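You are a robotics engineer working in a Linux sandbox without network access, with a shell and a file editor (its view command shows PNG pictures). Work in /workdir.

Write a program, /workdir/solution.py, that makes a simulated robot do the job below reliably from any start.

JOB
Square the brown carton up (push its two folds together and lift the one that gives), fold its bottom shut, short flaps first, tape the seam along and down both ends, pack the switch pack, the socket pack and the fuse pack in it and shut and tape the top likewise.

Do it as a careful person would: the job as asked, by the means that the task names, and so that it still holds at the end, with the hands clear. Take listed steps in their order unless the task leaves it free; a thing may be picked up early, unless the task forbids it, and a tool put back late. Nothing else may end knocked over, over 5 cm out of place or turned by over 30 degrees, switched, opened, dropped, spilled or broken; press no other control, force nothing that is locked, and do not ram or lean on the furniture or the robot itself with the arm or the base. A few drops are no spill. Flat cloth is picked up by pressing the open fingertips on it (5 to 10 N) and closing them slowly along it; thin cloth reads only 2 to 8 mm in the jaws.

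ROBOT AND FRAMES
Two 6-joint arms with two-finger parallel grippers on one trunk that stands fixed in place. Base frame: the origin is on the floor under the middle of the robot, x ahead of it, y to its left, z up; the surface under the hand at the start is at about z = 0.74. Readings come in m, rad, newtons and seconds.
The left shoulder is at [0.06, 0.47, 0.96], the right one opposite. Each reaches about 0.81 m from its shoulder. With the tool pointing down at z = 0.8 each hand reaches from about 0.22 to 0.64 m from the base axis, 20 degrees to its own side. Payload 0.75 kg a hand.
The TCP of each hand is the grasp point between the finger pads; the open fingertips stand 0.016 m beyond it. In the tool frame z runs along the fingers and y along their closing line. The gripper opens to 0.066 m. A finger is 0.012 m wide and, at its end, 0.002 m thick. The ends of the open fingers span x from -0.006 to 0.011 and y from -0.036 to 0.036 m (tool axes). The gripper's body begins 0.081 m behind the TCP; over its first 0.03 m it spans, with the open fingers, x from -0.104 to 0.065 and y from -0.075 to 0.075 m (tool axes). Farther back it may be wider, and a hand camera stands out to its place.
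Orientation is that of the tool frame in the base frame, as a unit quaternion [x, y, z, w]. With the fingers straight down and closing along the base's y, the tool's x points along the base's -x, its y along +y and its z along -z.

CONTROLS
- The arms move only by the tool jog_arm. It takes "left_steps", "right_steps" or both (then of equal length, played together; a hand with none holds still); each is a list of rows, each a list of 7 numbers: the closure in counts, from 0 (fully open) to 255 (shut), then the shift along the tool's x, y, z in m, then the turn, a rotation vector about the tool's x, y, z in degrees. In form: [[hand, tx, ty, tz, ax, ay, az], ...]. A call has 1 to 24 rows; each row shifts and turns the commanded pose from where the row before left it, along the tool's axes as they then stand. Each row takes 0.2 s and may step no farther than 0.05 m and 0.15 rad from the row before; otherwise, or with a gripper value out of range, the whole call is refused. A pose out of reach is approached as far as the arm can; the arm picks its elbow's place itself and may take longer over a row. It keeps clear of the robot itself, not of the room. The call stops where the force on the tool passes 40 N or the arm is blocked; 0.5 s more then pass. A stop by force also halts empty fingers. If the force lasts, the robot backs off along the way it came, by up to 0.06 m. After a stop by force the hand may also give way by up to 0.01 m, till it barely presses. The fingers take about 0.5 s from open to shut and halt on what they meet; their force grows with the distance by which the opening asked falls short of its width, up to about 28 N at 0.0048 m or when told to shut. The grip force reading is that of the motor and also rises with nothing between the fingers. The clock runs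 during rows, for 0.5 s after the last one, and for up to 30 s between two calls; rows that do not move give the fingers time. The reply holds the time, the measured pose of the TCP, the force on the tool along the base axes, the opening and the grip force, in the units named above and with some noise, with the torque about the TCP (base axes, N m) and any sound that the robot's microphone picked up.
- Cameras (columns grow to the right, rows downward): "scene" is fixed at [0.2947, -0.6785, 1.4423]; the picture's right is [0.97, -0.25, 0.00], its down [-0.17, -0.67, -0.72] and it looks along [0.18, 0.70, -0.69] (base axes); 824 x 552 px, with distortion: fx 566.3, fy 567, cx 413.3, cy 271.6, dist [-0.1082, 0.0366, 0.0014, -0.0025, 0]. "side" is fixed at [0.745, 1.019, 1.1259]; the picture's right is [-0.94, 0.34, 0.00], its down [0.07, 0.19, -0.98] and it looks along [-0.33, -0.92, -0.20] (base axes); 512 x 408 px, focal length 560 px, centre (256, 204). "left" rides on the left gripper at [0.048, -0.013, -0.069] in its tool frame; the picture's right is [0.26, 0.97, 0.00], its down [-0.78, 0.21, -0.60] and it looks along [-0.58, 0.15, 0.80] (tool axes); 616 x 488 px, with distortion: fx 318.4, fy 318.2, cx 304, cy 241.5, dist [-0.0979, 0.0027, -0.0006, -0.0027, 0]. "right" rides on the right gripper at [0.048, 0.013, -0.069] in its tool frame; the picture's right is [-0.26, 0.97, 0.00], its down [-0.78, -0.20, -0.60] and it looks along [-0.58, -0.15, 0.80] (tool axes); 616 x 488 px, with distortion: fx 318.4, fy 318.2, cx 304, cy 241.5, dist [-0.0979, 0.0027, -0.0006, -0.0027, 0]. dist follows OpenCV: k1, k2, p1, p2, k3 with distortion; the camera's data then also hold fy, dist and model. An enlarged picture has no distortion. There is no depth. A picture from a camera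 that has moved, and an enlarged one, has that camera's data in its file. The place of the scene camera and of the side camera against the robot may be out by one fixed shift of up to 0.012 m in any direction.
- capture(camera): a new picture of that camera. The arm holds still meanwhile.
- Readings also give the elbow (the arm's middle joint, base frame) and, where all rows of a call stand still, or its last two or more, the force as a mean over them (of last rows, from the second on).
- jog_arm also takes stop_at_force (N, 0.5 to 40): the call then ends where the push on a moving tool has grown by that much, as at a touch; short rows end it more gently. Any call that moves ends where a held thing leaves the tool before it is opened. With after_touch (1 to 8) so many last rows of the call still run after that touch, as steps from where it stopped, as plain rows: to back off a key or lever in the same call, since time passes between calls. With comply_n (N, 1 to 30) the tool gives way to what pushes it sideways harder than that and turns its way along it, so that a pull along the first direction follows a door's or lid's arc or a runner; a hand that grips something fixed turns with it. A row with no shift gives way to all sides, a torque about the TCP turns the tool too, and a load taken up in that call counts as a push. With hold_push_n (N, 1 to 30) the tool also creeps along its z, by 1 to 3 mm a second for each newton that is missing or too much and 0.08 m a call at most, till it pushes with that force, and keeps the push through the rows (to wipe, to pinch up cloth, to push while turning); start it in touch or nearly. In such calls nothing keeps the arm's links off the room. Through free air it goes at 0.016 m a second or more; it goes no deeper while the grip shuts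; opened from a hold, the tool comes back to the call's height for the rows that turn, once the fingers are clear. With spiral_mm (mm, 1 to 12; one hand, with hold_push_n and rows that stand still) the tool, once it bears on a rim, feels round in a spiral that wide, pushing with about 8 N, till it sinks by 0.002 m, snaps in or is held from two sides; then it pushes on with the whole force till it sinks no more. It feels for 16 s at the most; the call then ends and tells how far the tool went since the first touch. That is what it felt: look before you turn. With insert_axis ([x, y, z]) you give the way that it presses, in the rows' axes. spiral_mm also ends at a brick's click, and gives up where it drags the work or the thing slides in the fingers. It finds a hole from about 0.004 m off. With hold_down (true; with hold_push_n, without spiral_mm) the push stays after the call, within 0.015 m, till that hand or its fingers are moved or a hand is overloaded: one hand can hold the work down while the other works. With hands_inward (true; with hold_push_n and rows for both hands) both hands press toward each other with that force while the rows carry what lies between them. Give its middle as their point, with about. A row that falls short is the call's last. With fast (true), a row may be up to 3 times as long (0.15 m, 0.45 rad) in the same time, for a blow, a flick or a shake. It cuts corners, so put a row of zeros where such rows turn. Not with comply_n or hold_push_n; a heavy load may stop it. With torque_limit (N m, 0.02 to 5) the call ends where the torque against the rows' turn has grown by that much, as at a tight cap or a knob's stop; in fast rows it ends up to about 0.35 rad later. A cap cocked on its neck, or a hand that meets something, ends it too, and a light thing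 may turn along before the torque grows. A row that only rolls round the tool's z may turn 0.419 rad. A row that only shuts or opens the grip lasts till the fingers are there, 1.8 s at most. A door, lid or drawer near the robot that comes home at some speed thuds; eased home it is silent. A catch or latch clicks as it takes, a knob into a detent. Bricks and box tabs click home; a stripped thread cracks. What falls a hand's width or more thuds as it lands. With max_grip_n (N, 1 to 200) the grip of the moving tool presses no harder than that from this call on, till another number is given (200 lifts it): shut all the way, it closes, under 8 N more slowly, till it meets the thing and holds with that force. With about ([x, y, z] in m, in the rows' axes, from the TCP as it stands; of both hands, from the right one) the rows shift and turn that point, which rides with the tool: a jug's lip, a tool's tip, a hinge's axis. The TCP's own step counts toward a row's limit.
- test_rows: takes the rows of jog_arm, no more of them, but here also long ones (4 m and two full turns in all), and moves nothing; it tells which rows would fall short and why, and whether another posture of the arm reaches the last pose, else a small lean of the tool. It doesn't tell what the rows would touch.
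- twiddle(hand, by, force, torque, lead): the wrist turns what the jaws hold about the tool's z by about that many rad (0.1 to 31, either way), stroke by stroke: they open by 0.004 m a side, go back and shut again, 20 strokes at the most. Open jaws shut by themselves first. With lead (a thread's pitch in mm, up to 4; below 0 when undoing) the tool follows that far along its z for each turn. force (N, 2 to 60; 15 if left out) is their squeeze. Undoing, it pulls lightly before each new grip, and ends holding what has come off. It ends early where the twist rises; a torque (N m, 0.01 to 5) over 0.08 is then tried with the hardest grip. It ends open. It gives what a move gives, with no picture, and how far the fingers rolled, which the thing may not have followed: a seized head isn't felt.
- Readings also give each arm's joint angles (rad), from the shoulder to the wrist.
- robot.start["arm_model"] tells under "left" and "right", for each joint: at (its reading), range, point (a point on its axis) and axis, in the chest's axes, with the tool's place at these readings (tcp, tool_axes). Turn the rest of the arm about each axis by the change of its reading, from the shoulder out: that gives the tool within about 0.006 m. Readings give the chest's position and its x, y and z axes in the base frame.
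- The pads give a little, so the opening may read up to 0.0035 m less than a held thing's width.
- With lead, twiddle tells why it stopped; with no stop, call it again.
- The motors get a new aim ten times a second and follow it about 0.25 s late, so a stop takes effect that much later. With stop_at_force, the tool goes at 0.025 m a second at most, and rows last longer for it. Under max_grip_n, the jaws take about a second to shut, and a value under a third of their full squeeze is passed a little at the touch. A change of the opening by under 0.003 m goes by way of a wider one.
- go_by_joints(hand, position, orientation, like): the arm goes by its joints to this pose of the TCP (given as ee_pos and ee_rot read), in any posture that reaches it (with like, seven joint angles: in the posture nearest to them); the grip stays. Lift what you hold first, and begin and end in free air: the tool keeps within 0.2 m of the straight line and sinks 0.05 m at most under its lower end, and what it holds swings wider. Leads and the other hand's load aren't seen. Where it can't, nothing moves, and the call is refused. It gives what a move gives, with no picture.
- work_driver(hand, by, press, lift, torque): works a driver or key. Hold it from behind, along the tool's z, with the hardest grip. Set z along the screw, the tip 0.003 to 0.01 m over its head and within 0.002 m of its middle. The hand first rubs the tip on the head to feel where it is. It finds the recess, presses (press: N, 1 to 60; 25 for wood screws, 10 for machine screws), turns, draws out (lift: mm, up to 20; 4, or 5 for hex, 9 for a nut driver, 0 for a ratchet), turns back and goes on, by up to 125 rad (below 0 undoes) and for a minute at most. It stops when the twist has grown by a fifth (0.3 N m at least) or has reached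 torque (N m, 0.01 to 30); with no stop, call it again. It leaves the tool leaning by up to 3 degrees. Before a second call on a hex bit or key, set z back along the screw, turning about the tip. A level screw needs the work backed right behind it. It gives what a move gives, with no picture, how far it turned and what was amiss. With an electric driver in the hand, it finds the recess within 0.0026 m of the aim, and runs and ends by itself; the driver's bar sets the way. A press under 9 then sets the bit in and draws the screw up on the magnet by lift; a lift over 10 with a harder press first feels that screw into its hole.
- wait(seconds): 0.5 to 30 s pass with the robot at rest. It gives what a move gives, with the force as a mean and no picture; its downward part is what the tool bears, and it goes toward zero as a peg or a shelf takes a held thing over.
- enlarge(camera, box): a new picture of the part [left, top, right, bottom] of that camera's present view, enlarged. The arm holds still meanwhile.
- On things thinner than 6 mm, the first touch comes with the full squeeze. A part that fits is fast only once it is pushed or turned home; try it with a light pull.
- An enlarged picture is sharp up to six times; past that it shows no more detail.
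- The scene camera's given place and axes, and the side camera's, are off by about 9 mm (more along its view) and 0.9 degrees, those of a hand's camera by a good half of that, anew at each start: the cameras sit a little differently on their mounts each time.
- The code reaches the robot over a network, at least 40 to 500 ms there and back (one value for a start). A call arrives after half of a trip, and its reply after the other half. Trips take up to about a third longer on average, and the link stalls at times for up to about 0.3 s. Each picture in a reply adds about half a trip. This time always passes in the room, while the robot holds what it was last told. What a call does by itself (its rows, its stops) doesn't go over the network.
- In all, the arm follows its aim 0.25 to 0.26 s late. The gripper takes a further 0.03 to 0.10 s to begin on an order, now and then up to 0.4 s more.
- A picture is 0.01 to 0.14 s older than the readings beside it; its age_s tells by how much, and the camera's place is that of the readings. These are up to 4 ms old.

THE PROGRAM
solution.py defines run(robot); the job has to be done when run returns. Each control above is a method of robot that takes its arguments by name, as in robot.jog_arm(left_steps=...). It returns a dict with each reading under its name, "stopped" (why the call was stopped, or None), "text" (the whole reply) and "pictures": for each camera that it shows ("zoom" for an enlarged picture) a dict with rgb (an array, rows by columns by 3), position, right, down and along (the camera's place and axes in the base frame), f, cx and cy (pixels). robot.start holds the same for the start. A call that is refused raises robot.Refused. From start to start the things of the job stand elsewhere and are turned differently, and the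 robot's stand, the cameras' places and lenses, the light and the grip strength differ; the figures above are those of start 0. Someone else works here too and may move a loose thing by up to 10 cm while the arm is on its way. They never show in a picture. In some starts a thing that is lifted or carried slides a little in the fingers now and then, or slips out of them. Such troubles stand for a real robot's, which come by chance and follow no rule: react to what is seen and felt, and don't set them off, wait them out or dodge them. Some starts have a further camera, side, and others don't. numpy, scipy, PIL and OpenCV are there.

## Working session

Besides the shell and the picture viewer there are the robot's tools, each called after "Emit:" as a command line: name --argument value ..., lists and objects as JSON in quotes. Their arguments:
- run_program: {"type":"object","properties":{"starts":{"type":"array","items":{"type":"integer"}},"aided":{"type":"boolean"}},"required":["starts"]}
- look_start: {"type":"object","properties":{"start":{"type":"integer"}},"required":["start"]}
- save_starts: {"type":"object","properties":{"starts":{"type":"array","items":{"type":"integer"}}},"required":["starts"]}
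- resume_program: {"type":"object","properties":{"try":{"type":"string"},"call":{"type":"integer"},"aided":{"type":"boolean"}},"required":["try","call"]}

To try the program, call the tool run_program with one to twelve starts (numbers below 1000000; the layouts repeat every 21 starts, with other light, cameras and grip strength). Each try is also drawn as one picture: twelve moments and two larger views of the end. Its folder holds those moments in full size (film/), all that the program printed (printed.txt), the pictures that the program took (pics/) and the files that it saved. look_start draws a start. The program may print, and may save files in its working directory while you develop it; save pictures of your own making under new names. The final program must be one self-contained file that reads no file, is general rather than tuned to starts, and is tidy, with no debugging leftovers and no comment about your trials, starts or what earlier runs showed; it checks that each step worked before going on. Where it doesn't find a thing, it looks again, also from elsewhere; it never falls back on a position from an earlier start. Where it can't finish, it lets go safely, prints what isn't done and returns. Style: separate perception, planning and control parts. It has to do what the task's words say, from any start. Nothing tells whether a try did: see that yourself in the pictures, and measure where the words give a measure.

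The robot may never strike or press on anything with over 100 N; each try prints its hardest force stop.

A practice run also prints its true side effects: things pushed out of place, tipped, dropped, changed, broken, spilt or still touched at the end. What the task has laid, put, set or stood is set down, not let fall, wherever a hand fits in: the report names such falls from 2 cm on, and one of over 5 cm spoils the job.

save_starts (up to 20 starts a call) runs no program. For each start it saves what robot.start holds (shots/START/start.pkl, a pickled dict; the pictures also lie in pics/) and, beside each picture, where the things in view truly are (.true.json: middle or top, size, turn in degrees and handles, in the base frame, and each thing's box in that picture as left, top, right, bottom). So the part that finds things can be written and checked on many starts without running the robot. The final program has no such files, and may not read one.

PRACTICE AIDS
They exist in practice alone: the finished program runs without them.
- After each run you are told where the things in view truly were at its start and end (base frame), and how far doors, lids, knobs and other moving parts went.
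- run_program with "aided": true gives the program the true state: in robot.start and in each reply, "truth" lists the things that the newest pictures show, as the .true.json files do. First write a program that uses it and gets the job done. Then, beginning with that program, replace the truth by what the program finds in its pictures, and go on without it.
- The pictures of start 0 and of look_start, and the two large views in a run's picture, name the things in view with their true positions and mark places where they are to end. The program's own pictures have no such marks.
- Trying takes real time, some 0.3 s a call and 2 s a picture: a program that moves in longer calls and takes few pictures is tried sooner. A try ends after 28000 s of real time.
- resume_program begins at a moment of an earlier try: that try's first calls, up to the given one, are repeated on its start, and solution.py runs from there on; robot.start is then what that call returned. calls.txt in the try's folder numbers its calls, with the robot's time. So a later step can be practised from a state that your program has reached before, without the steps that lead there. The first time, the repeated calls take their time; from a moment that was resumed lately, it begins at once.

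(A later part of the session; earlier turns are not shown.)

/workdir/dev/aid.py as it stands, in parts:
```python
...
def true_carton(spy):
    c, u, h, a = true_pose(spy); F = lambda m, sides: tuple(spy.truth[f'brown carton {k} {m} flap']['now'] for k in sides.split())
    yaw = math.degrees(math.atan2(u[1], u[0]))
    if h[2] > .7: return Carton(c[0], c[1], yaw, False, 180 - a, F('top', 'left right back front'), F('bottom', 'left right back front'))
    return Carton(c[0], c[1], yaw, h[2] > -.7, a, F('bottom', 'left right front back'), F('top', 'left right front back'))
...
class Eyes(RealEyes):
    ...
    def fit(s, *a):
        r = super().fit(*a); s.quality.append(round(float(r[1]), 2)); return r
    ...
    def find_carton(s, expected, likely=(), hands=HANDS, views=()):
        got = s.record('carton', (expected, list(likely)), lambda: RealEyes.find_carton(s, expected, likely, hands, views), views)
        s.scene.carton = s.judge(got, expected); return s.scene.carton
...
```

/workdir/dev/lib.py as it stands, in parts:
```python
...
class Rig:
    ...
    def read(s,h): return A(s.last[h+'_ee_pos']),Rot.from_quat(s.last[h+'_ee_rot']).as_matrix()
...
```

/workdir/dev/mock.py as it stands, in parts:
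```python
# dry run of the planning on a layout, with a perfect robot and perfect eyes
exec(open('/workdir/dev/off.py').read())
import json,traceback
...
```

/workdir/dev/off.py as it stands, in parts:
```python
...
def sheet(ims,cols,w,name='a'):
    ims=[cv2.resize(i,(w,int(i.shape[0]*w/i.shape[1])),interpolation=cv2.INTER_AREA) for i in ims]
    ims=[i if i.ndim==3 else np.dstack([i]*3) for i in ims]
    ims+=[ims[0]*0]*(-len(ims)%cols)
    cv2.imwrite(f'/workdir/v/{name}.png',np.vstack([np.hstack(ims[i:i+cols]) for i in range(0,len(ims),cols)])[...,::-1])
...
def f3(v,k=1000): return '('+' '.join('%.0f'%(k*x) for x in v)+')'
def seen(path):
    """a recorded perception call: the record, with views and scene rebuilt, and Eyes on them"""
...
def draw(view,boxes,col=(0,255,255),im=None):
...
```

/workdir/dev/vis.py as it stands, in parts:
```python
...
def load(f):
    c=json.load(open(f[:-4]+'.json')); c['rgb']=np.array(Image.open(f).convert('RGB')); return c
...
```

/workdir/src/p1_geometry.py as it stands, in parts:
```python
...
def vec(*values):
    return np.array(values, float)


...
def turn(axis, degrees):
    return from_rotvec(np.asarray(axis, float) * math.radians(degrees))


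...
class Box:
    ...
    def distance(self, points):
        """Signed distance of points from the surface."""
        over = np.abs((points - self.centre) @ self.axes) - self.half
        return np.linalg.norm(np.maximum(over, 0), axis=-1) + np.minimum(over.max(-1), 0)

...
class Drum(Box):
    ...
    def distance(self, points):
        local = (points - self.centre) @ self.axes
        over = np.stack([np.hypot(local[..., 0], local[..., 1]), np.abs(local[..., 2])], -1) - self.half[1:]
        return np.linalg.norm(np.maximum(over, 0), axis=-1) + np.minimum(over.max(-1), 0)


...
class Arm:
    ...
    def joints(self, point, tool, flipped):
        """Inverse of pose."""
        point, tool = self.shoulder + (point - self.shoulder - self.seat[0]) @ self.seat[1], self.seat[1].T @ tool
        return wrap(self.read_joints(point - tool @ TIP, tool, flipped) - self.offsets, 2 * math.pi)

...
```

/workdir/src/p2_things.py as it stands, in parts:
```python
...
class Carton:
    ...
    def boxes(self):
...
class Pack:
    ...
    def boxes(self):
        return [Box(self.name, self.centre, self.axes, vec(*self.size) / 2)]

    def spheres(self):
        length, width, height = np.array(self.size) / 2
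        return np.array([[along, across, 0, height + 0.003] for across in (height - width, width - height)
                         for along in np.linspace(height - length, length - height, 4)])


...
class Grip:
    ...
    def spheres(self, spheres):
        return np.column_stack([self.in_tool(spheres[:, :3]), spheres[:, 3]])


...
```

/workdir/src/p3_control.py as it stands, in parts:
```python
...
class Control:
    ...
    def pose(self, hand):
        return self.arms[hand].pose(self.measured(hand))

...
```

```bash
cd /workdir && grep -A1 -E "^2[2-6][0-9] .*(roll|run_strip|hold_carton|let_go)" runs/066_start16/log.txt | grep -v "^--" | sed 's/jog_ //; s/h-90 u0 c88//; s/(90 90 [89][09] 90)//; s/run_strip:[0-9]*<lay_tape//' | awk '/roller/{printf " %s\n",$0; next}{printf "%s%s",($0~/^[0-9]+ t[0-9]+ +R/?"":""),$0; if($0!~/^[0-9]+ t[0-9]+ +R/) printf "\n"}' | sed 's/  */ /g; s/roller//; s/w22//' | cut -c1-170; echo; awk '$1>=270 && $1<=454' runs/066_start16/log.txt | grep -v "capt\|look:\|begin" | sed 's/jog_ //' | cut -c1-185
```

```text
222 t586 hold_carton:2301<lay_tape L7(323 -37 992) F(4 -11 -1) w66 | (388 -79 866) y-36 (90 90 52 52)
223 t587 go_b hold_carton:2301<lay_tape L0(323 -38 992) F(1 -10 -1) w66 | (388 -79 866) y-36 (90 90 52 52)
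224 t589 hold_carton:2302<lay_tape L7(325 -41 929) F(-0 -1 10) w66 | (388 -79 866) y-36 (90 90 80 82)
225 t591 hold_carton:2303<lay_tape L4(326 -40 922) F(-1 1 21) w66 | (388 -79 866) y-36 
226 t592 R5(521 -174 1053) F(3 0 -1) w21 | (388 -79 866) y-36  (0.147, -0.045, 85) (149 2 -47) corr (0 0 0) aside -1
227 t594 R1(520 -174 1051) F(9 7 -3) w21 | (388 -79 866) y-36  (0.147, -0.045, 85) (148 1 -48) corr (0 0 0) aside -2
228 t596 R11(497 -163 1053) F(14 4 -3) w21 | (388 -79 866) y-36  (0.106, -0.045, 85) (126 -3 -47) corr (0 1 -0) aside -0
229 t598 R3(491 -158 1053) F(13 5 -2)  | (388 -79 866) y-36 heard: rip  (0.094, -0.045, 85) (126 -3 -47) corr (-1 -4 0) aside 1
230 t600 R5(490 -156 1070) F(7 -2 -10)  | (388 -79 867) y-36 heard: rip  (0.094, -0.027, 85) (126 -3 -31) corr (-1 -6 0) aside 4
231 t602 R5(490 -153 1090) F(-2 -9 -10)  | (388 -79 867) y-36 heard: rip  (0.094, -0.009, 85) (126 -1 -11) corr (-1 -7 0) aside 4
232 t603 R3(488 -150 1105) F(-6 -8 -8)  | (388 -79 866) y-36  (0.098, 0.002, 85) (121 3 5) corr (-1 -7 0) aside 2
233 t604 R3(483 -145 1111) F(-9 -7 -9)  | (388 -79 866) y-36 heard: rip  (0.103, 0.009, 85) (109 4 11) corr (-1 -7 0) aside -0
234 t606 R4(473 -138 1112) F(10 4 4)  | (388 -79 866) y-36  (0.1, 0.001, 83) (104 7 11) corr (-1 -7 0) aside -4
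235 t608 R9(444 -122 1112) F(7 5 5)  | (388 -79 866) y-36 heard: rip  (0.085, 0.001, 77) (89 4 12) corr (-1 -7 0) aside -7
236 t611 R8(418 -104 1110) F(7 6 4)  | (388 -79 866) y-36 heard: rip  (0.07, 0, 72) (74 1 12) corr (-1 -7 0) aside -7
237 t613 R7(398 -90 1108) F(0 -1 5)  | (388 -79 866) y-36 heard: rip  (0.05, 0, 70) (57 1 13) corr (-1 -7 0) aside -8
238 t615 R6(381 -78 1109) F(-2 -6 -0)  | (388 -79 866) y-36 heard: rip  (0.03, 0, 70) (37 0 13) corr (-2 -7 0) aside -8
239 t618 let_go_of_carton:2308<run_strip L14(283 -7 1025) F(1 -1 -6) w66 | (388 -79 866) y-36 
240 t624 let_go_of_carton:2309<run_strip L23(436 442 1475) F(5 -2 3) w66 | (388 -79 866) y-36 
241 t627 R12(345 -50 1105) F(-1 -6 -0)  | (388 -79 866) y-36 heard: rip  (0, 0, 65) (6 1 12) corr (-2 -7 0) aside -8
242 t630 R12(309 -25 1100) F(0 -8 0)  | (388 -79 866) y-36 heard: rip, rip  (-0.03, -0.001, 60) (-23 -0 13) corr (-2 -6 0) aside -8
243 t634 R14(268 7 1089) F(1 -9 -0)  | (388 -79 866) y-36 heard: rip  (-0.06, -0.002, 52) (-51 -1 12) corr (-3 -6 0) aside -7
244 t637 R13(228 37 1077) F(0 -9 1)  | (388 -79 866) y-36 heard: rip, rip  (-0.09, -0.002, 45) (-83 -2 12) corr (-4 -5 0) aside -6
245 t639 R7(210 53 1072) F(2 -11 -1)  | (388 -79 867) y-36 heard: rip  (-0.107, -0.002, 42) (-99 -1 12) corr (-4 -5 0) aside -6
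246 t646 hold_carton:2301<run_strip L24(448 -63 997) F(-11 11 -3) w0 | (388 -79 867) y-36 
247 t648 hold_carton:2302<run_strip L7(448 -65 920) F(2 -2 6) w0 | (388 -79 866) y-36 
248 t650 hold_carton:2303<run_strip L4(448 -65 919) F(-7 9 18) w0 | (388 -79 866) y-36 
249 t651 R4(193 63 1060) F(3 -13 -6)  | (388 -79 866) y-36  (-0.118, 0, 40) (-117 -4 3) corr (-4 -5 0) aside -3
250 t654 R8(171 82 1045) F(3 -14 -4)  | (388 -79 866) y-36  (-0.138, -0.008, 37) (-139 -3 -7) corr (-4 -5 0) aside -1
251 t656 R9(187 71 1035) F(-4 16 -3)  | (388 -79 866) y-36  (-0.112, -0.009, 36) (-126 -2 -13) corr (3 0 0) aside -0
252 t658 R6(190 66 1035) F(-7 18 -3)  | (388 -79 866) y-36 heard: rip  (-0.103, -0.009, 36) (-126 -2 -15) corr (6 3 0) aside 1
253 t660 R7(192 64 1021) F(-5 4 0)  | (388 -79 866) y-36  (-0.103, -0.027, 35) (-126 -0 -29) corr (9 5 0) aside 1
254 t662 R7(193 63 1001) F(-5 4 1)  | (388 -80 866) y-36 heard: rip  (-0.103, -0.047, 35) (-126 -0 -48) corr (10 5 0) aside 1
255 t665 R9(237 36 1034) F(-2 13 -3)  | (388 -80 866) y-36 heard: snap  (-0.128, -0.05, 60) (-137 2 -50) corr (10 5 0) aside 0
256 t667 R5(222 47 1047) F(0 -11 -6)  | (388 -80 866) y-36  (-0.16, -0.04, 62) (-161 0 -38) corr (10 5 0) aside 0
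257 t671 R19(229 43 1160) F(-0 -14 -12)  | (388 -80 866) y-36  (-0.165, 0.07, 66) (-164 2 72) corr (10 5 0) aside -1
258 t675 let_go_of_carton:2308<lay_tape L14(434 -21 1031) F(1 -2 -4) w0 | (386 -78 866) y-36 
259 t678 let_go_of_carton:2309<lay_tape L12(455 301 1200) F(6 -3 4) w0 | (386 -78 866) y-36 
260 t684 begin_alone:1939<lay_back R24(450 -241 1105) F(8 5 -0)  | (386 -78 866) y-36 

270 see carton n2 q[0.75] 1s err (-0 1) -0.6 c0 (-0 0 -0 -0) 
273 t719 carry:2090<turn_over L7(275 -1 851) F(-2 6 4) w0 R7(490 -160 853) F(2 0 3) w66 | (386 -78 866) y-36 h-90 u0 c88 (90 90 90 90)
274 t721 carry:2091<turn_over L5(288 -12 851) F(-3 7 3) w0 R5(477 -152 849) F(14 5 -4) w66 | (385 -77 866) y-36 h-90 u0 c88 (90 90 90 90)
275 t722 carry:2092<turn_over L5(287 -13 851) F(-7 8 2) w0 R5(477 -151 849) F(14 1 -4) w66 | (385 -77 867) y-36 h-90 u0 c88 (90 90 90 90)
276 t728 carry:2093<turn_over L24(341 25 944) F(-1 5 -6) w0 R24(422 -190 954) F(0 -6 -2) w66 | (370 -85 949) y-71 h7 u1 c88 (90 90 90 90)
277 t733 carry:2093<turn_over L21(292 -15 839) F(-7 10 4) w0 R21(467 -168 840) F(-5 -6 2) w66 | (379 -90 822) y-42 h80 u-5 c92 (-0 0 1 1)
278 t735 carry:2094<turn_over L7(291 -16 801) F(-8 11 8) w0 R7(468 -166 803) F(-4 -7 6) w66 | (378 -92 792) y-43 h90 u-0 c92 (-0 0 1 1)
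279 t737 carry:2096<turn_over L5(278 2 797) F(2 -3 -8) w0 R5(485 -183 801) F(-10 -2 3) w66 | (378 -91 792) y-43 h90 u-0 c92 (-0 0 1 1)
280 t739 carry:2097<turn_over L7(266 10 928) F(1 1 -6) w0 R7(495 -193 927) F(1 1 -5) w66 | (378 -91 792) y-43 h90 u-0 c92 (-0 0 1 1)
284 see carton n2 q[0.79] 1s err (-0 1) -0.6 c-1 (2 3 2 2) 
287 t759 swing:2107<splay L6(312 -32 893) F(2 0 3) w0 R6(435 -154 893) F(1 1 2) w0 | (378 -91 792) y-43 h90 u-0 c92 (-0 0 1 1)
288 t760 swing:2108<splay L2(302 -19 897) F(6 -12 -1) w0 R2(446 -163 898) F(-11 -5 0) w0 | (377 -89 792) y-44 h90 u-0 c92 (-8 -7 1 1)
289 t762 swing:2108<splay L2(293 -9 897) F(7 -12 -2) w0 R2(454 -170 899) F(-13 -4 0) w0 | (376 -89 792) y-44 h90 u-0 c92 (-16 -14 1 1)
290 t763 swing:2108<splay L2(282 0 895) F(8 -11 0) w0 R2(466 -181 893) F(-13 -3 -0) w0 | (376 -89 792) y-44 h90 u-0 c92 (-26 -27 1 1)
291 t764 swing:2108<splay L2(273 8 888) F(8 -10 -0) w0 R2(475 -191 888) F(-14 -3 -1) w0 | (376 -90 792) y-44 h90 u-0 c92 (-37 -38 1 1)
292 t765 swing:2108<splay L2(266 14 881) F(8 -9 1) w0 R2(482 -197 881) F(-14 -2 2) w0 | (376 -90 792) y-44 h90 u-0 c92 (-46 -46 1 1)
293 t766 swing:2108<splay L2(259 20 870) F(5 -8 0) w0 R2(495 -210 870) F(-11 -3 3) w0 | (376 -90 792) y-44 h90 u-0 c92 (-60 -65 1 1)
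294 t768 swing:2108<splay L2(253 23 855) F(2 -1 6) w0 R2(496 -214 856) F(2 1 6) w0 | (376 -90 792) y-44 h90 u-0 c92 (-76 -77 1 1)
295 t769 swing:2108<splay L2(252 25 842) F(0 -2 6) w0 R2(496 -214 842) F(2 -1 6) w0 | (376 -90 792) y-44 h90 u-0 c92 (-90 -90 1 1)
296 t770 swing:2108<splay L2(252 24 829) F(-0 -0 6) w0 R2(495 -213 829) F(2 -0 6) w0 | (376 -90 792) y-45 h90 u-0 c92 (-102 -102 1 1)
297 t776 wait swing:2110<splay L0(253 24 828) F(-1 -1 4) w0 R0(494 -213 826) F(-3 -4 4) w0 | (375 -90 792) y-45 h90 u-0 c92 (-103 -105 1 1)
298 t780 swing:2111<splay L13(280 -1 974) F(-4 8 -2) w0 R13(469 -185 972) F(2 1 -3) w0 | (375 -88 792) y-45 h90 u-0 c92 (-60 -61 1 1)
302 see carton n2 q[0.83] 1s err (-1 1) -0.2 c-0 (1 -0 -0 1) 
305 t795 swing:2107<splay L6(406 -53 896) F(0 -1 4) w0 R6(333 -128 897) F(1 1 4) w0 | (375 -88 792) y-45 h90 u-0 c92 (-60 -61 -0 1)
306 t796 swing:2108<splay L2(413 -44 898) F(5 -13 -1) w0 R2(322 -141 902) F(7 8 -0) w0 | (370 -93 792) y-45 h90 u-0 c92 (-60 -61 -5 -5)
307 t797 swing:2108<splay L2(417 -39 901) F(3 -14 -2) w0 R2(317 -146 903) F(7 9 -0) w0 | (370 -93 792) y-45 h90 u-0 c92 (-60 -61 -10 -9)
308 t798 swing:2108<splay L2(422 -34 900) F(3 -14 -2) w0 R2(312 -151 902) F(8 9 0) w0 | (370 -93 792) y-45 h90 u-0 c92 (-60 -61 -15 -14)
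309 t800 swing:2108<splay L2(429 -27 898) F(3 -14 -1) w0 R2(306 -156 900) F(8 9 1) w0 | (371 -92 792) y-45 h90 u-0 c92 (-60 -61 -21 -22)
310 t801 swing:2108<splay L1(434 -23 897) F(3 -14 -2) w0 R1(301 -162 896) F(7 10 -1) w0 | (371 -92 792) y-45 h90 u-0 c92 (-60 -61 -28 -27)
311 t802 swing:2108<splay L1(439 -20 894) F(-2 -8 4) w0 R1(297 -165 893) F(6 9 1) w0 | (371 -93 792) y-45 h90 u-0 c92 (-60 -61 -33 -31)
312 t802 swing:2108<splay L1(442 -17 891) F(-2 -8 4) w0 R1(292 -170 889) F(7 9 1) w0 | (371 -93 792) y-45 h90 u-0 c92 (-60 -61 -39 -37)
313 t804 swing:2108<splay L1(445 -13 888) F(-4 -7 5) w0 R1(289 -174 884) F(6 7 1) w0 | (372 -92 792) y-45 h90 u-0 c92 (-60 -61 -44 -43)
314 t805 swing:2108<splay L1(454 -4 883) F(-2 -4 7) w0 R1(287 -176 881) F(4 6 5) w0 | (372 -92 792) y-45 h90 u-0 c92 (-60 -61 -48 -55)
315 t811 wait swing:2110<splay L0(462 4 880) F(-2 -1 5) w0 R0(287 -176 881) F(4 6 3) w0 | (372 -92 792) y-45 h90 u-0 c92 (-60 -61 -49 -63)
316 t814 swing:2111<splay L9(440 -20 976) F(2 1 -5) w0 R9(304 -159 976) F(-4 -5 -3) w0 | (353 -108 792) y-44 h90 u-0 c92 (-60 -61 -26 -34)
320 see carton n2 q[0.74] 1s err (0 -0) -0.3 c-1 (-2 -1 1 0) 
322 see lying n1 q[0.96] 1s err (1 1) -0.5 
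324 t830 put_in:2216<pack L8(250 144 754) F(-2 3 5) w66 | (353 -108 792) y-44 h90 u-0 c92 (-60 -61 -26 -34)
325 t832 take_up:2192<put_in L1(251 143 753) F(-4 4 3) w55 | (353 -108 792) y-44 h90 u-0 c92 (-60 -61 -26 -34)
326 t834 put_in:2222<pack L7(250 144 823) F(-0 0 -7) w55 | (353 -108 792) y-44 h90 u-0 c92 (-60 -61 -26 -34)
330 see held n1 q[0.92] 0s (-3 2 -2)(0 -0 0) err(1 -1 1) err(-1 -0 -3)
332 see carton n2 q[0.59] 1s err (0 0) 0.2 c-1 (-1 -4 1 -14) BAD
333 t858 put_in:2233<pack L23(360 -117 772) F(-1 3 4) w55 | (354 -107 793) y-44 h90 u-0 c92 (-60 -61 -26 -34)
334 t860 put_in:2234<pack L5(367 -125 765) F(-4 7 3) w55 | (354 -107 792) y-44 h90 u-0 c92 (-60 -61 -26 -34)
335 t861 release:2201<put_in L1(369 -125 764) F(-6 14 2) w66 | (354 -107 792) y-44 h90 u-0 c92 (-60 -61 -26 -34)
336 t864 put_in:2238<pack L13(361 -117 908) F(2 -1 -4) w66 | (354 -106 792) y-45 h90 u-0 c92 (-60 -61 -26 -34)
339 see lying n1 q[0.97] 1s err (-0 -0) -0.2 
341 see lying n1 q[0.78] 1s err (7 -2) -0.1 BAD
343 t884 put_in:2216<pack L8(454 116 754) F(-3 3 5) w66 | (354 -106 792) y-45 h90 u-0 c92 (-60 -61 -26 -34)
344 t886 take_up:2192<put_in L1(454 115 755) F(-4 6 4) w54 | (354 -106 792) y-45 h90 u-0 c92 (-60 -61 -26 -34)
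345 t888 put_in:2222<pack L7(452 117 819) F(-0 1 -7) w54 | (354 -106 792) y-45 h90 u-0 c92 (-60 -61 -26 -34)
349 see held n1 q[0.71] 0s (-7 -3 -2)(-1 -1 1) err(1 0 1) err(0 6 -5)
352 see carton n2 q[0.72] 1s err (0 1) 0.1 c0 (1 -47 37 26) BAD
353 t910 put_in:2233<pack L19(379 -140 806) F(0 -2 2) w54 | (354 -106 792) y-45 h90 u-0 c92 (-60 -61 -26 -34)
354 t912 put_in:2234<pack L5(385 -146 796) F(0 0 2) w54 | (355 -106 792) y-45 h90 u-0 c92 (-60 -61 -26 -34)
355 t913 release:2201<put_in L1(385 -146 795) F(-6 12 2) w66 | (355 -106 792) y-45 h90 u-0 c92 (-60 -61 -26 -34)
356 t916 put_in:2238<pack L10(380 -141 910) F(0 -2 -5) w66 | (355 -106 792) y-45 h90 u-0 c92 (-60 -61 -26 -34)
359 see lying n1 q[0.7] 1s err (-1 -1) -0.8 
361 see lying n1 q[0.89] 0s err (0 -0) 0.1 
363 t934 put_in:2216<pack L8(534 14 752) F(-5 3 3) w66 | (355 -106 792) y-45 h90 u-0 c92 (-60 -61 -26 -34)
364 t935 take_up:2192<put_in L1(535 13 753) F(-6 7 3) w49 | (355 -106 792) y-45 h90 u-0 c92 (-60 -61 -26 -34)
365 t938 put_in:2222<pack L7(532 15 815) F(2 -1 -6) w49 | (355 -106 792) y-45 h90 u-0 c92 (-60 -61 -26 -34)
368 see held n1 q[0.9] 0s (-6 -1 -1)(-0 4 0) err(2 0 0) err(-1 4 -4)
370 see carton n2 q[0.69] 1s err (0 1) 0.3 c-1 (-6 -5 -1 -2) 
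371 t956 put_in:2233<pack L23(313 -70 775) F(0 0 8) w49 | (355 -106 792) y-45 h90 u-0 c92 (-93 -61 -26 -34)
372 t957 put_in:2234<pack L3(314 -70 774) F(-5 10 14) w49 | (355 -106 792) y-45 h90 u-0 c92 (-94 -61 -26 -34)
373 t958 release:2201<put_in L1(315 -70 774) F(-5 12 15) w66 | (355 -106 792) y-45 h90 u-0 c92 (-94 -61 -26 -34)
374 t961 put_in:2238<pack L13(313 -68 908) F(-0 -2 -4) w66 | (355 -106 792) y-45 h90 u-0 c92 (-60 -61 -26 -34)
379 see lying n2 q[0.0, 0.94] 2s err (-0 -0) 0.7 
382 t989 swing:2107<fold_top L7(231 12 840) F(-2 7 3) w0 R7(469 -228 837) F(12 4 -4) w0 | (355 -106 792) y-45 h90 u-0 c92 (-60 -61 -26 -34)
383 t990 swing:2108<fold_top L2(235 9 860) F(-1 -1 -6) w0 R2(466 -226 857) F(2 -0 -5) w0 | (355 -106 792) y-45 h90 u-0 c92 (-53 -52 -26 -34)
384 t992 swing:2108<fold_top L3(242 3 878) F(0 -0 -6) w0 R3(461 -218 876) F(13 4 -4) w0 | (355 -106 792) y-45 h90 u-0 c92 (-39 -38 -26 -34)
385 t993 swing:2108<fold_top L3(254 -10 891) F(-3 9 -0) w0 R3(449 -206 889) F(12 4 -2) w0 | (356 -106 792) y-44 h90 u-0 c92 (-22 -20 -26 -34)
386 t994 swing:2108<fold_top L3(268 -24 897) F(-5 10 -1) w0 R3(437 -193 896) F(11 4 -3) w0 | (356 -106 792) y-44 h90 u-0 c92 (-5 -4 -26 -34)
387 t996 swing:2108<fold_top L3(281 -41 898) F(-6 10 1) w0 R3(420 -176 896) F(12 4 -2) w0 | (356 -106 792) y-44 h90 u-0 c92 (16 18 -26 -34)
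388 t997 swing:2108<fold_top L3(295 -54 888) F(-7 11 1) w0 R3(407 -164 887) F(10 3 -1) w0 | (356 -106 792) y-44 h90 u-0 c92 (36 38 -26 -34)
389 t998 swing:2108<fold_top L3(306 -64 874) F(-7 9 3) w0 R3(397 -154 872) F(3 -1 6) w0 | (356 -106 792) y-44 h90 u-0 c92 (55 59 -26 -34)
390 t1000 swing:2108<fold_top L3(313 -70 854) F(-5 8 4) w0 R3(391 -148 851) F(1 -2 5) w0 | (356 -106 792) y-44 h90 u-0 c92 (77 81 -26 -34)
391 t1001 swing:2108<fold_top L3(314 -71 833) F(-5 7 3) w0 R3(391 -146 831) F(2 -1 6) w0 | (356 -106 792) y-44 h90 u-0 c92 (98 102 -26 -34)
392 t1010 wait swing:2110<fold_top L0(314 -70 832) F(-4 6 4) w0 R0(391 -145 829) F(1 -2 5) w0 | (356 -106 792) y-44 h90 u-0 c92 (99 103 -26 -34)
393 t1013 swing:2111<fold_top L11(287 -44 972) F(1 -0 -4) w0 R11(417 -173 971) F(0 0 -4) w0 | (356 -106 792) y-44 h90 u-0 c92 (57 60 -26 -34)
397 see carton n2 q[0.76] 1s err (-1 1) 0.2 c0 (1 29 -1 2) BAD
400 t1026 tuck:2147<fold_top L5(293 -80 900) F(-1 0 4) w0 R5(462 -87 894) F(0 1 3) w66 | (356 -106 792) y-44 h90 u-0 c92 (57 60 -26 -34)
401 t1030 tuck:2148<fold_top L15(294 -83 844) F(0 -2 6) w0 R15(446 -108 835) F(-5 -4 10) w66 | (352 -109 792) y-46 h90 u-0 c92 (89 104 -26 -25)
402 t1031 tuck:2151<fold_top R3(440 -106 844) F(7 6 4) w66 | (352 -109 792) y-46 h90 u-0 c92 (90 104 -26 -6)
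403 t1033 tuck:2151<fold_top R4(434 -110 854) F(6 5 4) w66 | (352 -109 792) y-46 h90 u-0 c92 (90 104 -26 14)
404 t1035 tuck:2151<fold_top R2(433 -113 852) F(3 6 2) w56 | (352 -110 792) y-46 h90 u-0 c92 (91 104 -26 21)
405 t1036 tuck:2151<fold_top R2(430 -116 848) F(6 7 3) w45 | (352 -110 792) y-47 h90 u-0 c92 (91 104 -26 29)
406 t1045 wait tuck:2152<fold_top L0(293 -82 841) F(1 -1 5) w0 R0(431 -117 848) F(4 4 3) w42 | (352 -110 792) y-47 h90 u-0 c92 (93 104 -26 30)
407 t1048 tuck:2154<fold_top L13(292 -80 958) F(-0 -2 -4) w0 R13(440 -190 958) F(1 0 -4) w66 | (347 -125 792) y-54 h90 u-0 c92 (64 62 -26 2)
411 see carton n2 q[0.83] 1s err (-0 1) -0.3 c0 (7 -1 -1 0) 
414 t1062 tuck:2147<fold_top L5(291 -88 901) F(2 -1 2) w0 R5(455 -127 894) F(-0 0 3) w66 | (347 -125 792) y-54 h90 u-0 c92 (64 62 -26 2)
415 t1066 tuck:2148<fold_top L15(293 -91 844) F(1 -3 4) w0 R15(434 -141 838) F(-6 -4 15) w66 | (347 -125 792) y-54 h90 u-0 c92 (90 100 -26 1)
416 t1067 tuck:2151<fold_top R3(428 -140 844) F(6 5 4) w65 | (347 -125 792) y-54 h90 u-0 c92 (90 104 -26 4)
417 t1069 tuck:2151<fold_top R4(422 -143 854) F(5 5 3) w66 | (347 -125 792) y-54 h90 u-0 c92 (91 104 -26 20)
418 t1070 tuck:2151<fold_top R2(421 -146 852) F(5 6 2) w57 | (347 -125 792) y-54 h90 u-0 c92 (91 104 -26 26)
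419 t1071 tuck:2151<fold_top R2(419 -148 850) F(8 7 4) w42 | (347 -125 792) y-54 h90 u-0 c92 (91 101 -26 34)
420 t1080 wait tuck:2152<fold_top L0(291 -91 841) F(2 -2 5) w0 R0(419 -148 850) F(6 6 5) w42 | (346 -126 792) y-55 h90 u-0 c92 (93 101 -26 34)
421 t1083 tuck:2154<fold_top L13(288 -89 958) F(0 -1 -5) w0 R13(415 -223 959) F(0 0 -5) w66 | (337 -140 792) y-63 h90 u-0 c92 (84 62 -26 6)
425 see carton n2 q[0.82] 1s err (3 1) -0.8 c2 (1 -15 -4 2) BAD
428 t1098 tuck:2147<fold_top L5(286 -97 901) F(0 -1 3) w0 R5(444 -159 894) F(1 1 4) w66 | (337 -140 792) y-63 h90 u-0 c92 (84 62 -26 6)
429 t1102 tuck:2148<fold_top L15(287 -98 842) F(1 -0 6) w0 R15(420 -171 838) F(-7 -4 18) w66 | (337 -140 792) y-63 h90 u-0 c92 (94 100 -26 5)
430 t1103 tuck:2151<fold_top R3(415 -168 844) F(5 3 6) w66 | (337 -140 792) y-63 h90 u-0 c92 (95 104 -26 7)
431 t1105 tuck:2151<fold_top R4(409 -170 854) F(3 3 4) w66 | (337 -140 792) y-63 h90 u-0 c92 (95 104 -26 20)
432 t1106 tuck:2151<fold_top R2(406 -172 850) F(2 3 10) w53 | (337 -140 792) y-63 h90 u-0 c92 (95 104 -26 28)
433 t1107 tuck:2151<fold_top R2(405 -174 848) F(5 5 8) w41 | (337 -141 792) y-64 h90 u-0 c92 (95 103 -26 35)
434 t1116 wait tuck:2152<fold_top L0(286 -99 840) F(0 3 4) w0 R0(405 -175 848) F(3 2 10) w42 | (336 -142 792) y-64 h90 u-0 c92 (96 104 -26 34)
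435 t1119 tuck:2154<fold_top L13(284 -98 957) F(-1 -1 -5) w0 R13(390 -247 958) F(0 0 -5) w66 | (327 -156 792) y-72 h90 u-0 c92 (85 62 -26 6)
439 see carton n2 q[0.67] 1s err (3 0) 1.3 c-0 (2 48 -12 4) BAD
442 t1131 tuck:2147<fold_top L5(286 -106 901) F(0 -1 3) w0 R5(432 -192 893) F(0 0 3) w66 | (327 -156 792) y-72 h90 u-0 c92 (85 62 -26 6)
443 t1135 tuck:2148<fold_top L15(288 -107 842) F(-0 0 6) w0 R15(406 -198 838) F(-5 -3 19) w66 | (327 -156 792) y-72 h90 u-0 c92 (94 101 -26 6)
444 t1136 tuck:2151<fold_top R3(400 -196 844) F(5 3 6) w66 | (327 -156 792) y-72 h90 u-0 c92 (94 104 -26 7)
445 t1138 tuck:2151<fold_top R4(394 -197 855) F(4 4 4) w66 | (327 -156 792) y-72 h90 u-0 c92 (94 104 -26 20)
446 t1139 tuck:2151<fold_top R2(393 -199 851) F(3 3 10) w54 | (327 -156 792) y-72 h90 u-0 c92 (94 104 -26 27)
447 t1140 tuck:2151<fold_top R2(390 -200 848) F(6 6 9) w43 | (327 -156 792) y-72 h90 u-0 c92 (95 104 -26 34)
448 t1149 wait tuck:2152<fold_top L0(287 -108 840) F(-0 -1 4) w0 R0(390 -200 848) F(5 6 9) w43 | (327 -156 792) y-72 h90 u-0 c92 (96 104 -26 35)
449 t1152 tuck:2154<fold_top L13(286 -107 957) F(-0 -0 -5) w0 R13(364 -271 959) F(1 1 -5) w66 | (315 -170 792) y-80 h90 u-0 c92 (85 62 -26 6)
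453 see carton n2 q[0.54] 1s err (7 0) 1.6 c-0 (25 29 -7 7) BAD
454 t1162 withdraw:2366 L14(473 360 1192) F(6 -3 6) w66 | (315 -170 792) y-80 h90 u-0 c92 (85 62 -26 6)
```

View /workdir/runs/066_start16/film.png

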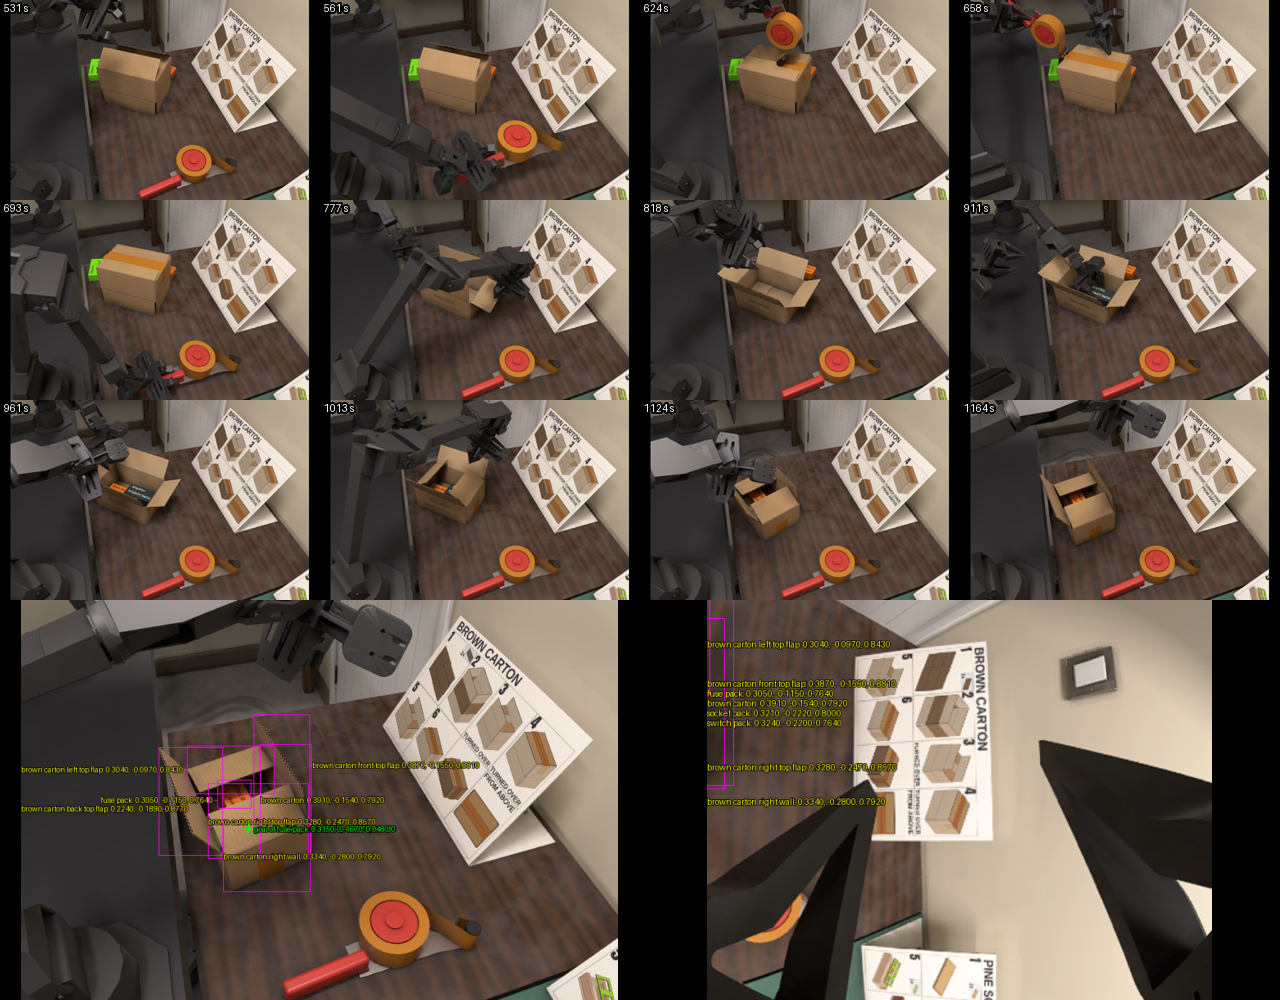

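```bash
cd /workdir && cat > dev/h3.py <<'E'
exec(open('/workdir/dev/off.py').read())
run,see=sys.argv[1].split('/'); J=pickle.load(open(f'/workdir/runs/{run}/joints.pkl','rb'))
d=seen(f'/workdir/runs/{run}/{see}_carton.pkl'); A=d['eyes'].control.arms; c=d['got']
for h,q,cmd,F,M,k in J:
    if str(k) in sys.argv[2:]:
        L,r=A[h].spheres(q,.05); p,T=A[h].pose(q)
        print(k,h,'tip',f3((p-c.centre)@c.axes),'z',f3(T[:,2]@c.axes,100),'x',f3(T[:,0]@c.axes,100),'M',M)
        o=sorted((float(b.distance(L[i])-r[i]),i,b.name[7:]) for b in c.boxes() for i in range(23))[:7]; print('   ',[(round(1000*a),i,n) for a,i,n in o])
E
OMP_NUM_THREADS=1 python3 dev/h3.py 066_start16/see370 334 354 372
cat > dev/ev.py <<'E'
# re-run carton perception on the recorded pictures
exec(open('/workdir/dev/off.py').read())
def moved(t,sh):
    p=turn(Z,sh[2])@vec(t.x-.45,t.y+.1,0)+vec(.45+sh[0],sh[1]-.1,0); return replace(t,x=p[0],y=p[1],yaw=t.yaw+sh[2])
class Out(Exception): pass
def nolook(*a,**k): raise Out
ims=[]
for f in sorted(sum([glob.glob(f'/workdir/runs/{a}*_carton.pkl' if '/' in a else f'/workdir/runs/{a}*/see*_carton.pkl') for a in sys.argv[1:] if a[0]!='-'],[])):
    d=seen(f); e=d['eyes']; ex,lk=d['args']; e.look=nolook
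    if ex.lying and '-l' not in sys.argv: continue
    Q=[]; fit=e.fit
    def g(*a,**k): r=fit(*a,**k); Q.append(round(float(r[1]),2)); return r
    e.fit=g
    try: got=e.find_carton(ex,lk,views=d['views'])
    except (Out,Failure): got=None
    o=f[14:-11]+' q%s'%Q
    if got and d['truth']:
        t=moved(true_carton(type('S',(),dict(truth=d['truth']))),d['shift']); err=np.array(got.upper)-t.upper
        if '-a' not in sys.argv and np.abs(err).max()<8 and np.hypot(got.x-t.x,got.y-t.y)<.003: continue
        o+=' %s %.1f c%.0f %s true %s exp %s'%(f3((got.x-t.x,got.y-t.y)),got.yaw-t.yaw,got.corner-t.corner,f3(err,1),f3(t.upper,1),f3(ex.upper,1))
    print(o)
    if '-p' in sys.argv: ims+=[draw(v,(got or ex).boxes()) for v in d['views']]
if ims: sheet(ims,2 if len(ims)<5 else 3,616 if len(ims)<5 else 500)
E
OMP_NUM_THREADS=1 python3 dev/ev.py 066_start16/see397 066_start16/see352 066_start16/see453 -p
```

```text
334 left tip (24 -2 -28) z (51 -0 -86) x (-86 -1 -51) M [0.21, 0.06, -0.06]
    [(0, 11, 'upper flap 2'), (3, 11, 'wall 2'), (3, 10, 'upper flap 3'), (4, 10, 'wall 3'), (6, 13, 'upper flap 2'), (8, 13, 'wall 2'), (9, 12, 'upper flap 3')]
354 left tip (51 -4 3) z (60 1 -80) x (-80 2 -60) M [0.14, 0.14, -0.02]
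    [(8, 11, 'upper flap 2'), (14, 13, 'upper flap 2'), (18, 9, 'upper flap 2'), (19, 9, 'wall 2'), (22, 8, 'wall 2'), (22, 10, 'upper flap 3'), (22, 8, 'upper flap 2')]
372 left tip (-53 -0 -19) z (35 0 -94) x (-94 -0 -35) M [0.28, 0.75, -0.31]
    [(-15, 21, 'upper flap 0'), (7, 21, 'wall 0'), (7, 9, 'wall 0'), (8, 9, 'upper flap 0'), (9, 4, 'wall 0'), (9, 11, 'upper flap 2'), (9, 4, 'upper flap 0')]
066_start16/see352 q[0.72] (0 1) 0.1 c0 (1 -47 37 26) true (-60 -61 -26 -34) exp (-60 -61 -26 -34)
066_start16/see397 q[0.76] (-1 1) 0.2 c0 (1 29 -1 2) true (57 60 -26 -34) exp (60 60 -27 -36)
066_start16/see453 q[0.54] (7 0) 1.6 c-0 (25 29 -7 7) true (85 62 -26 6) exp (86 86 -26 35)
```

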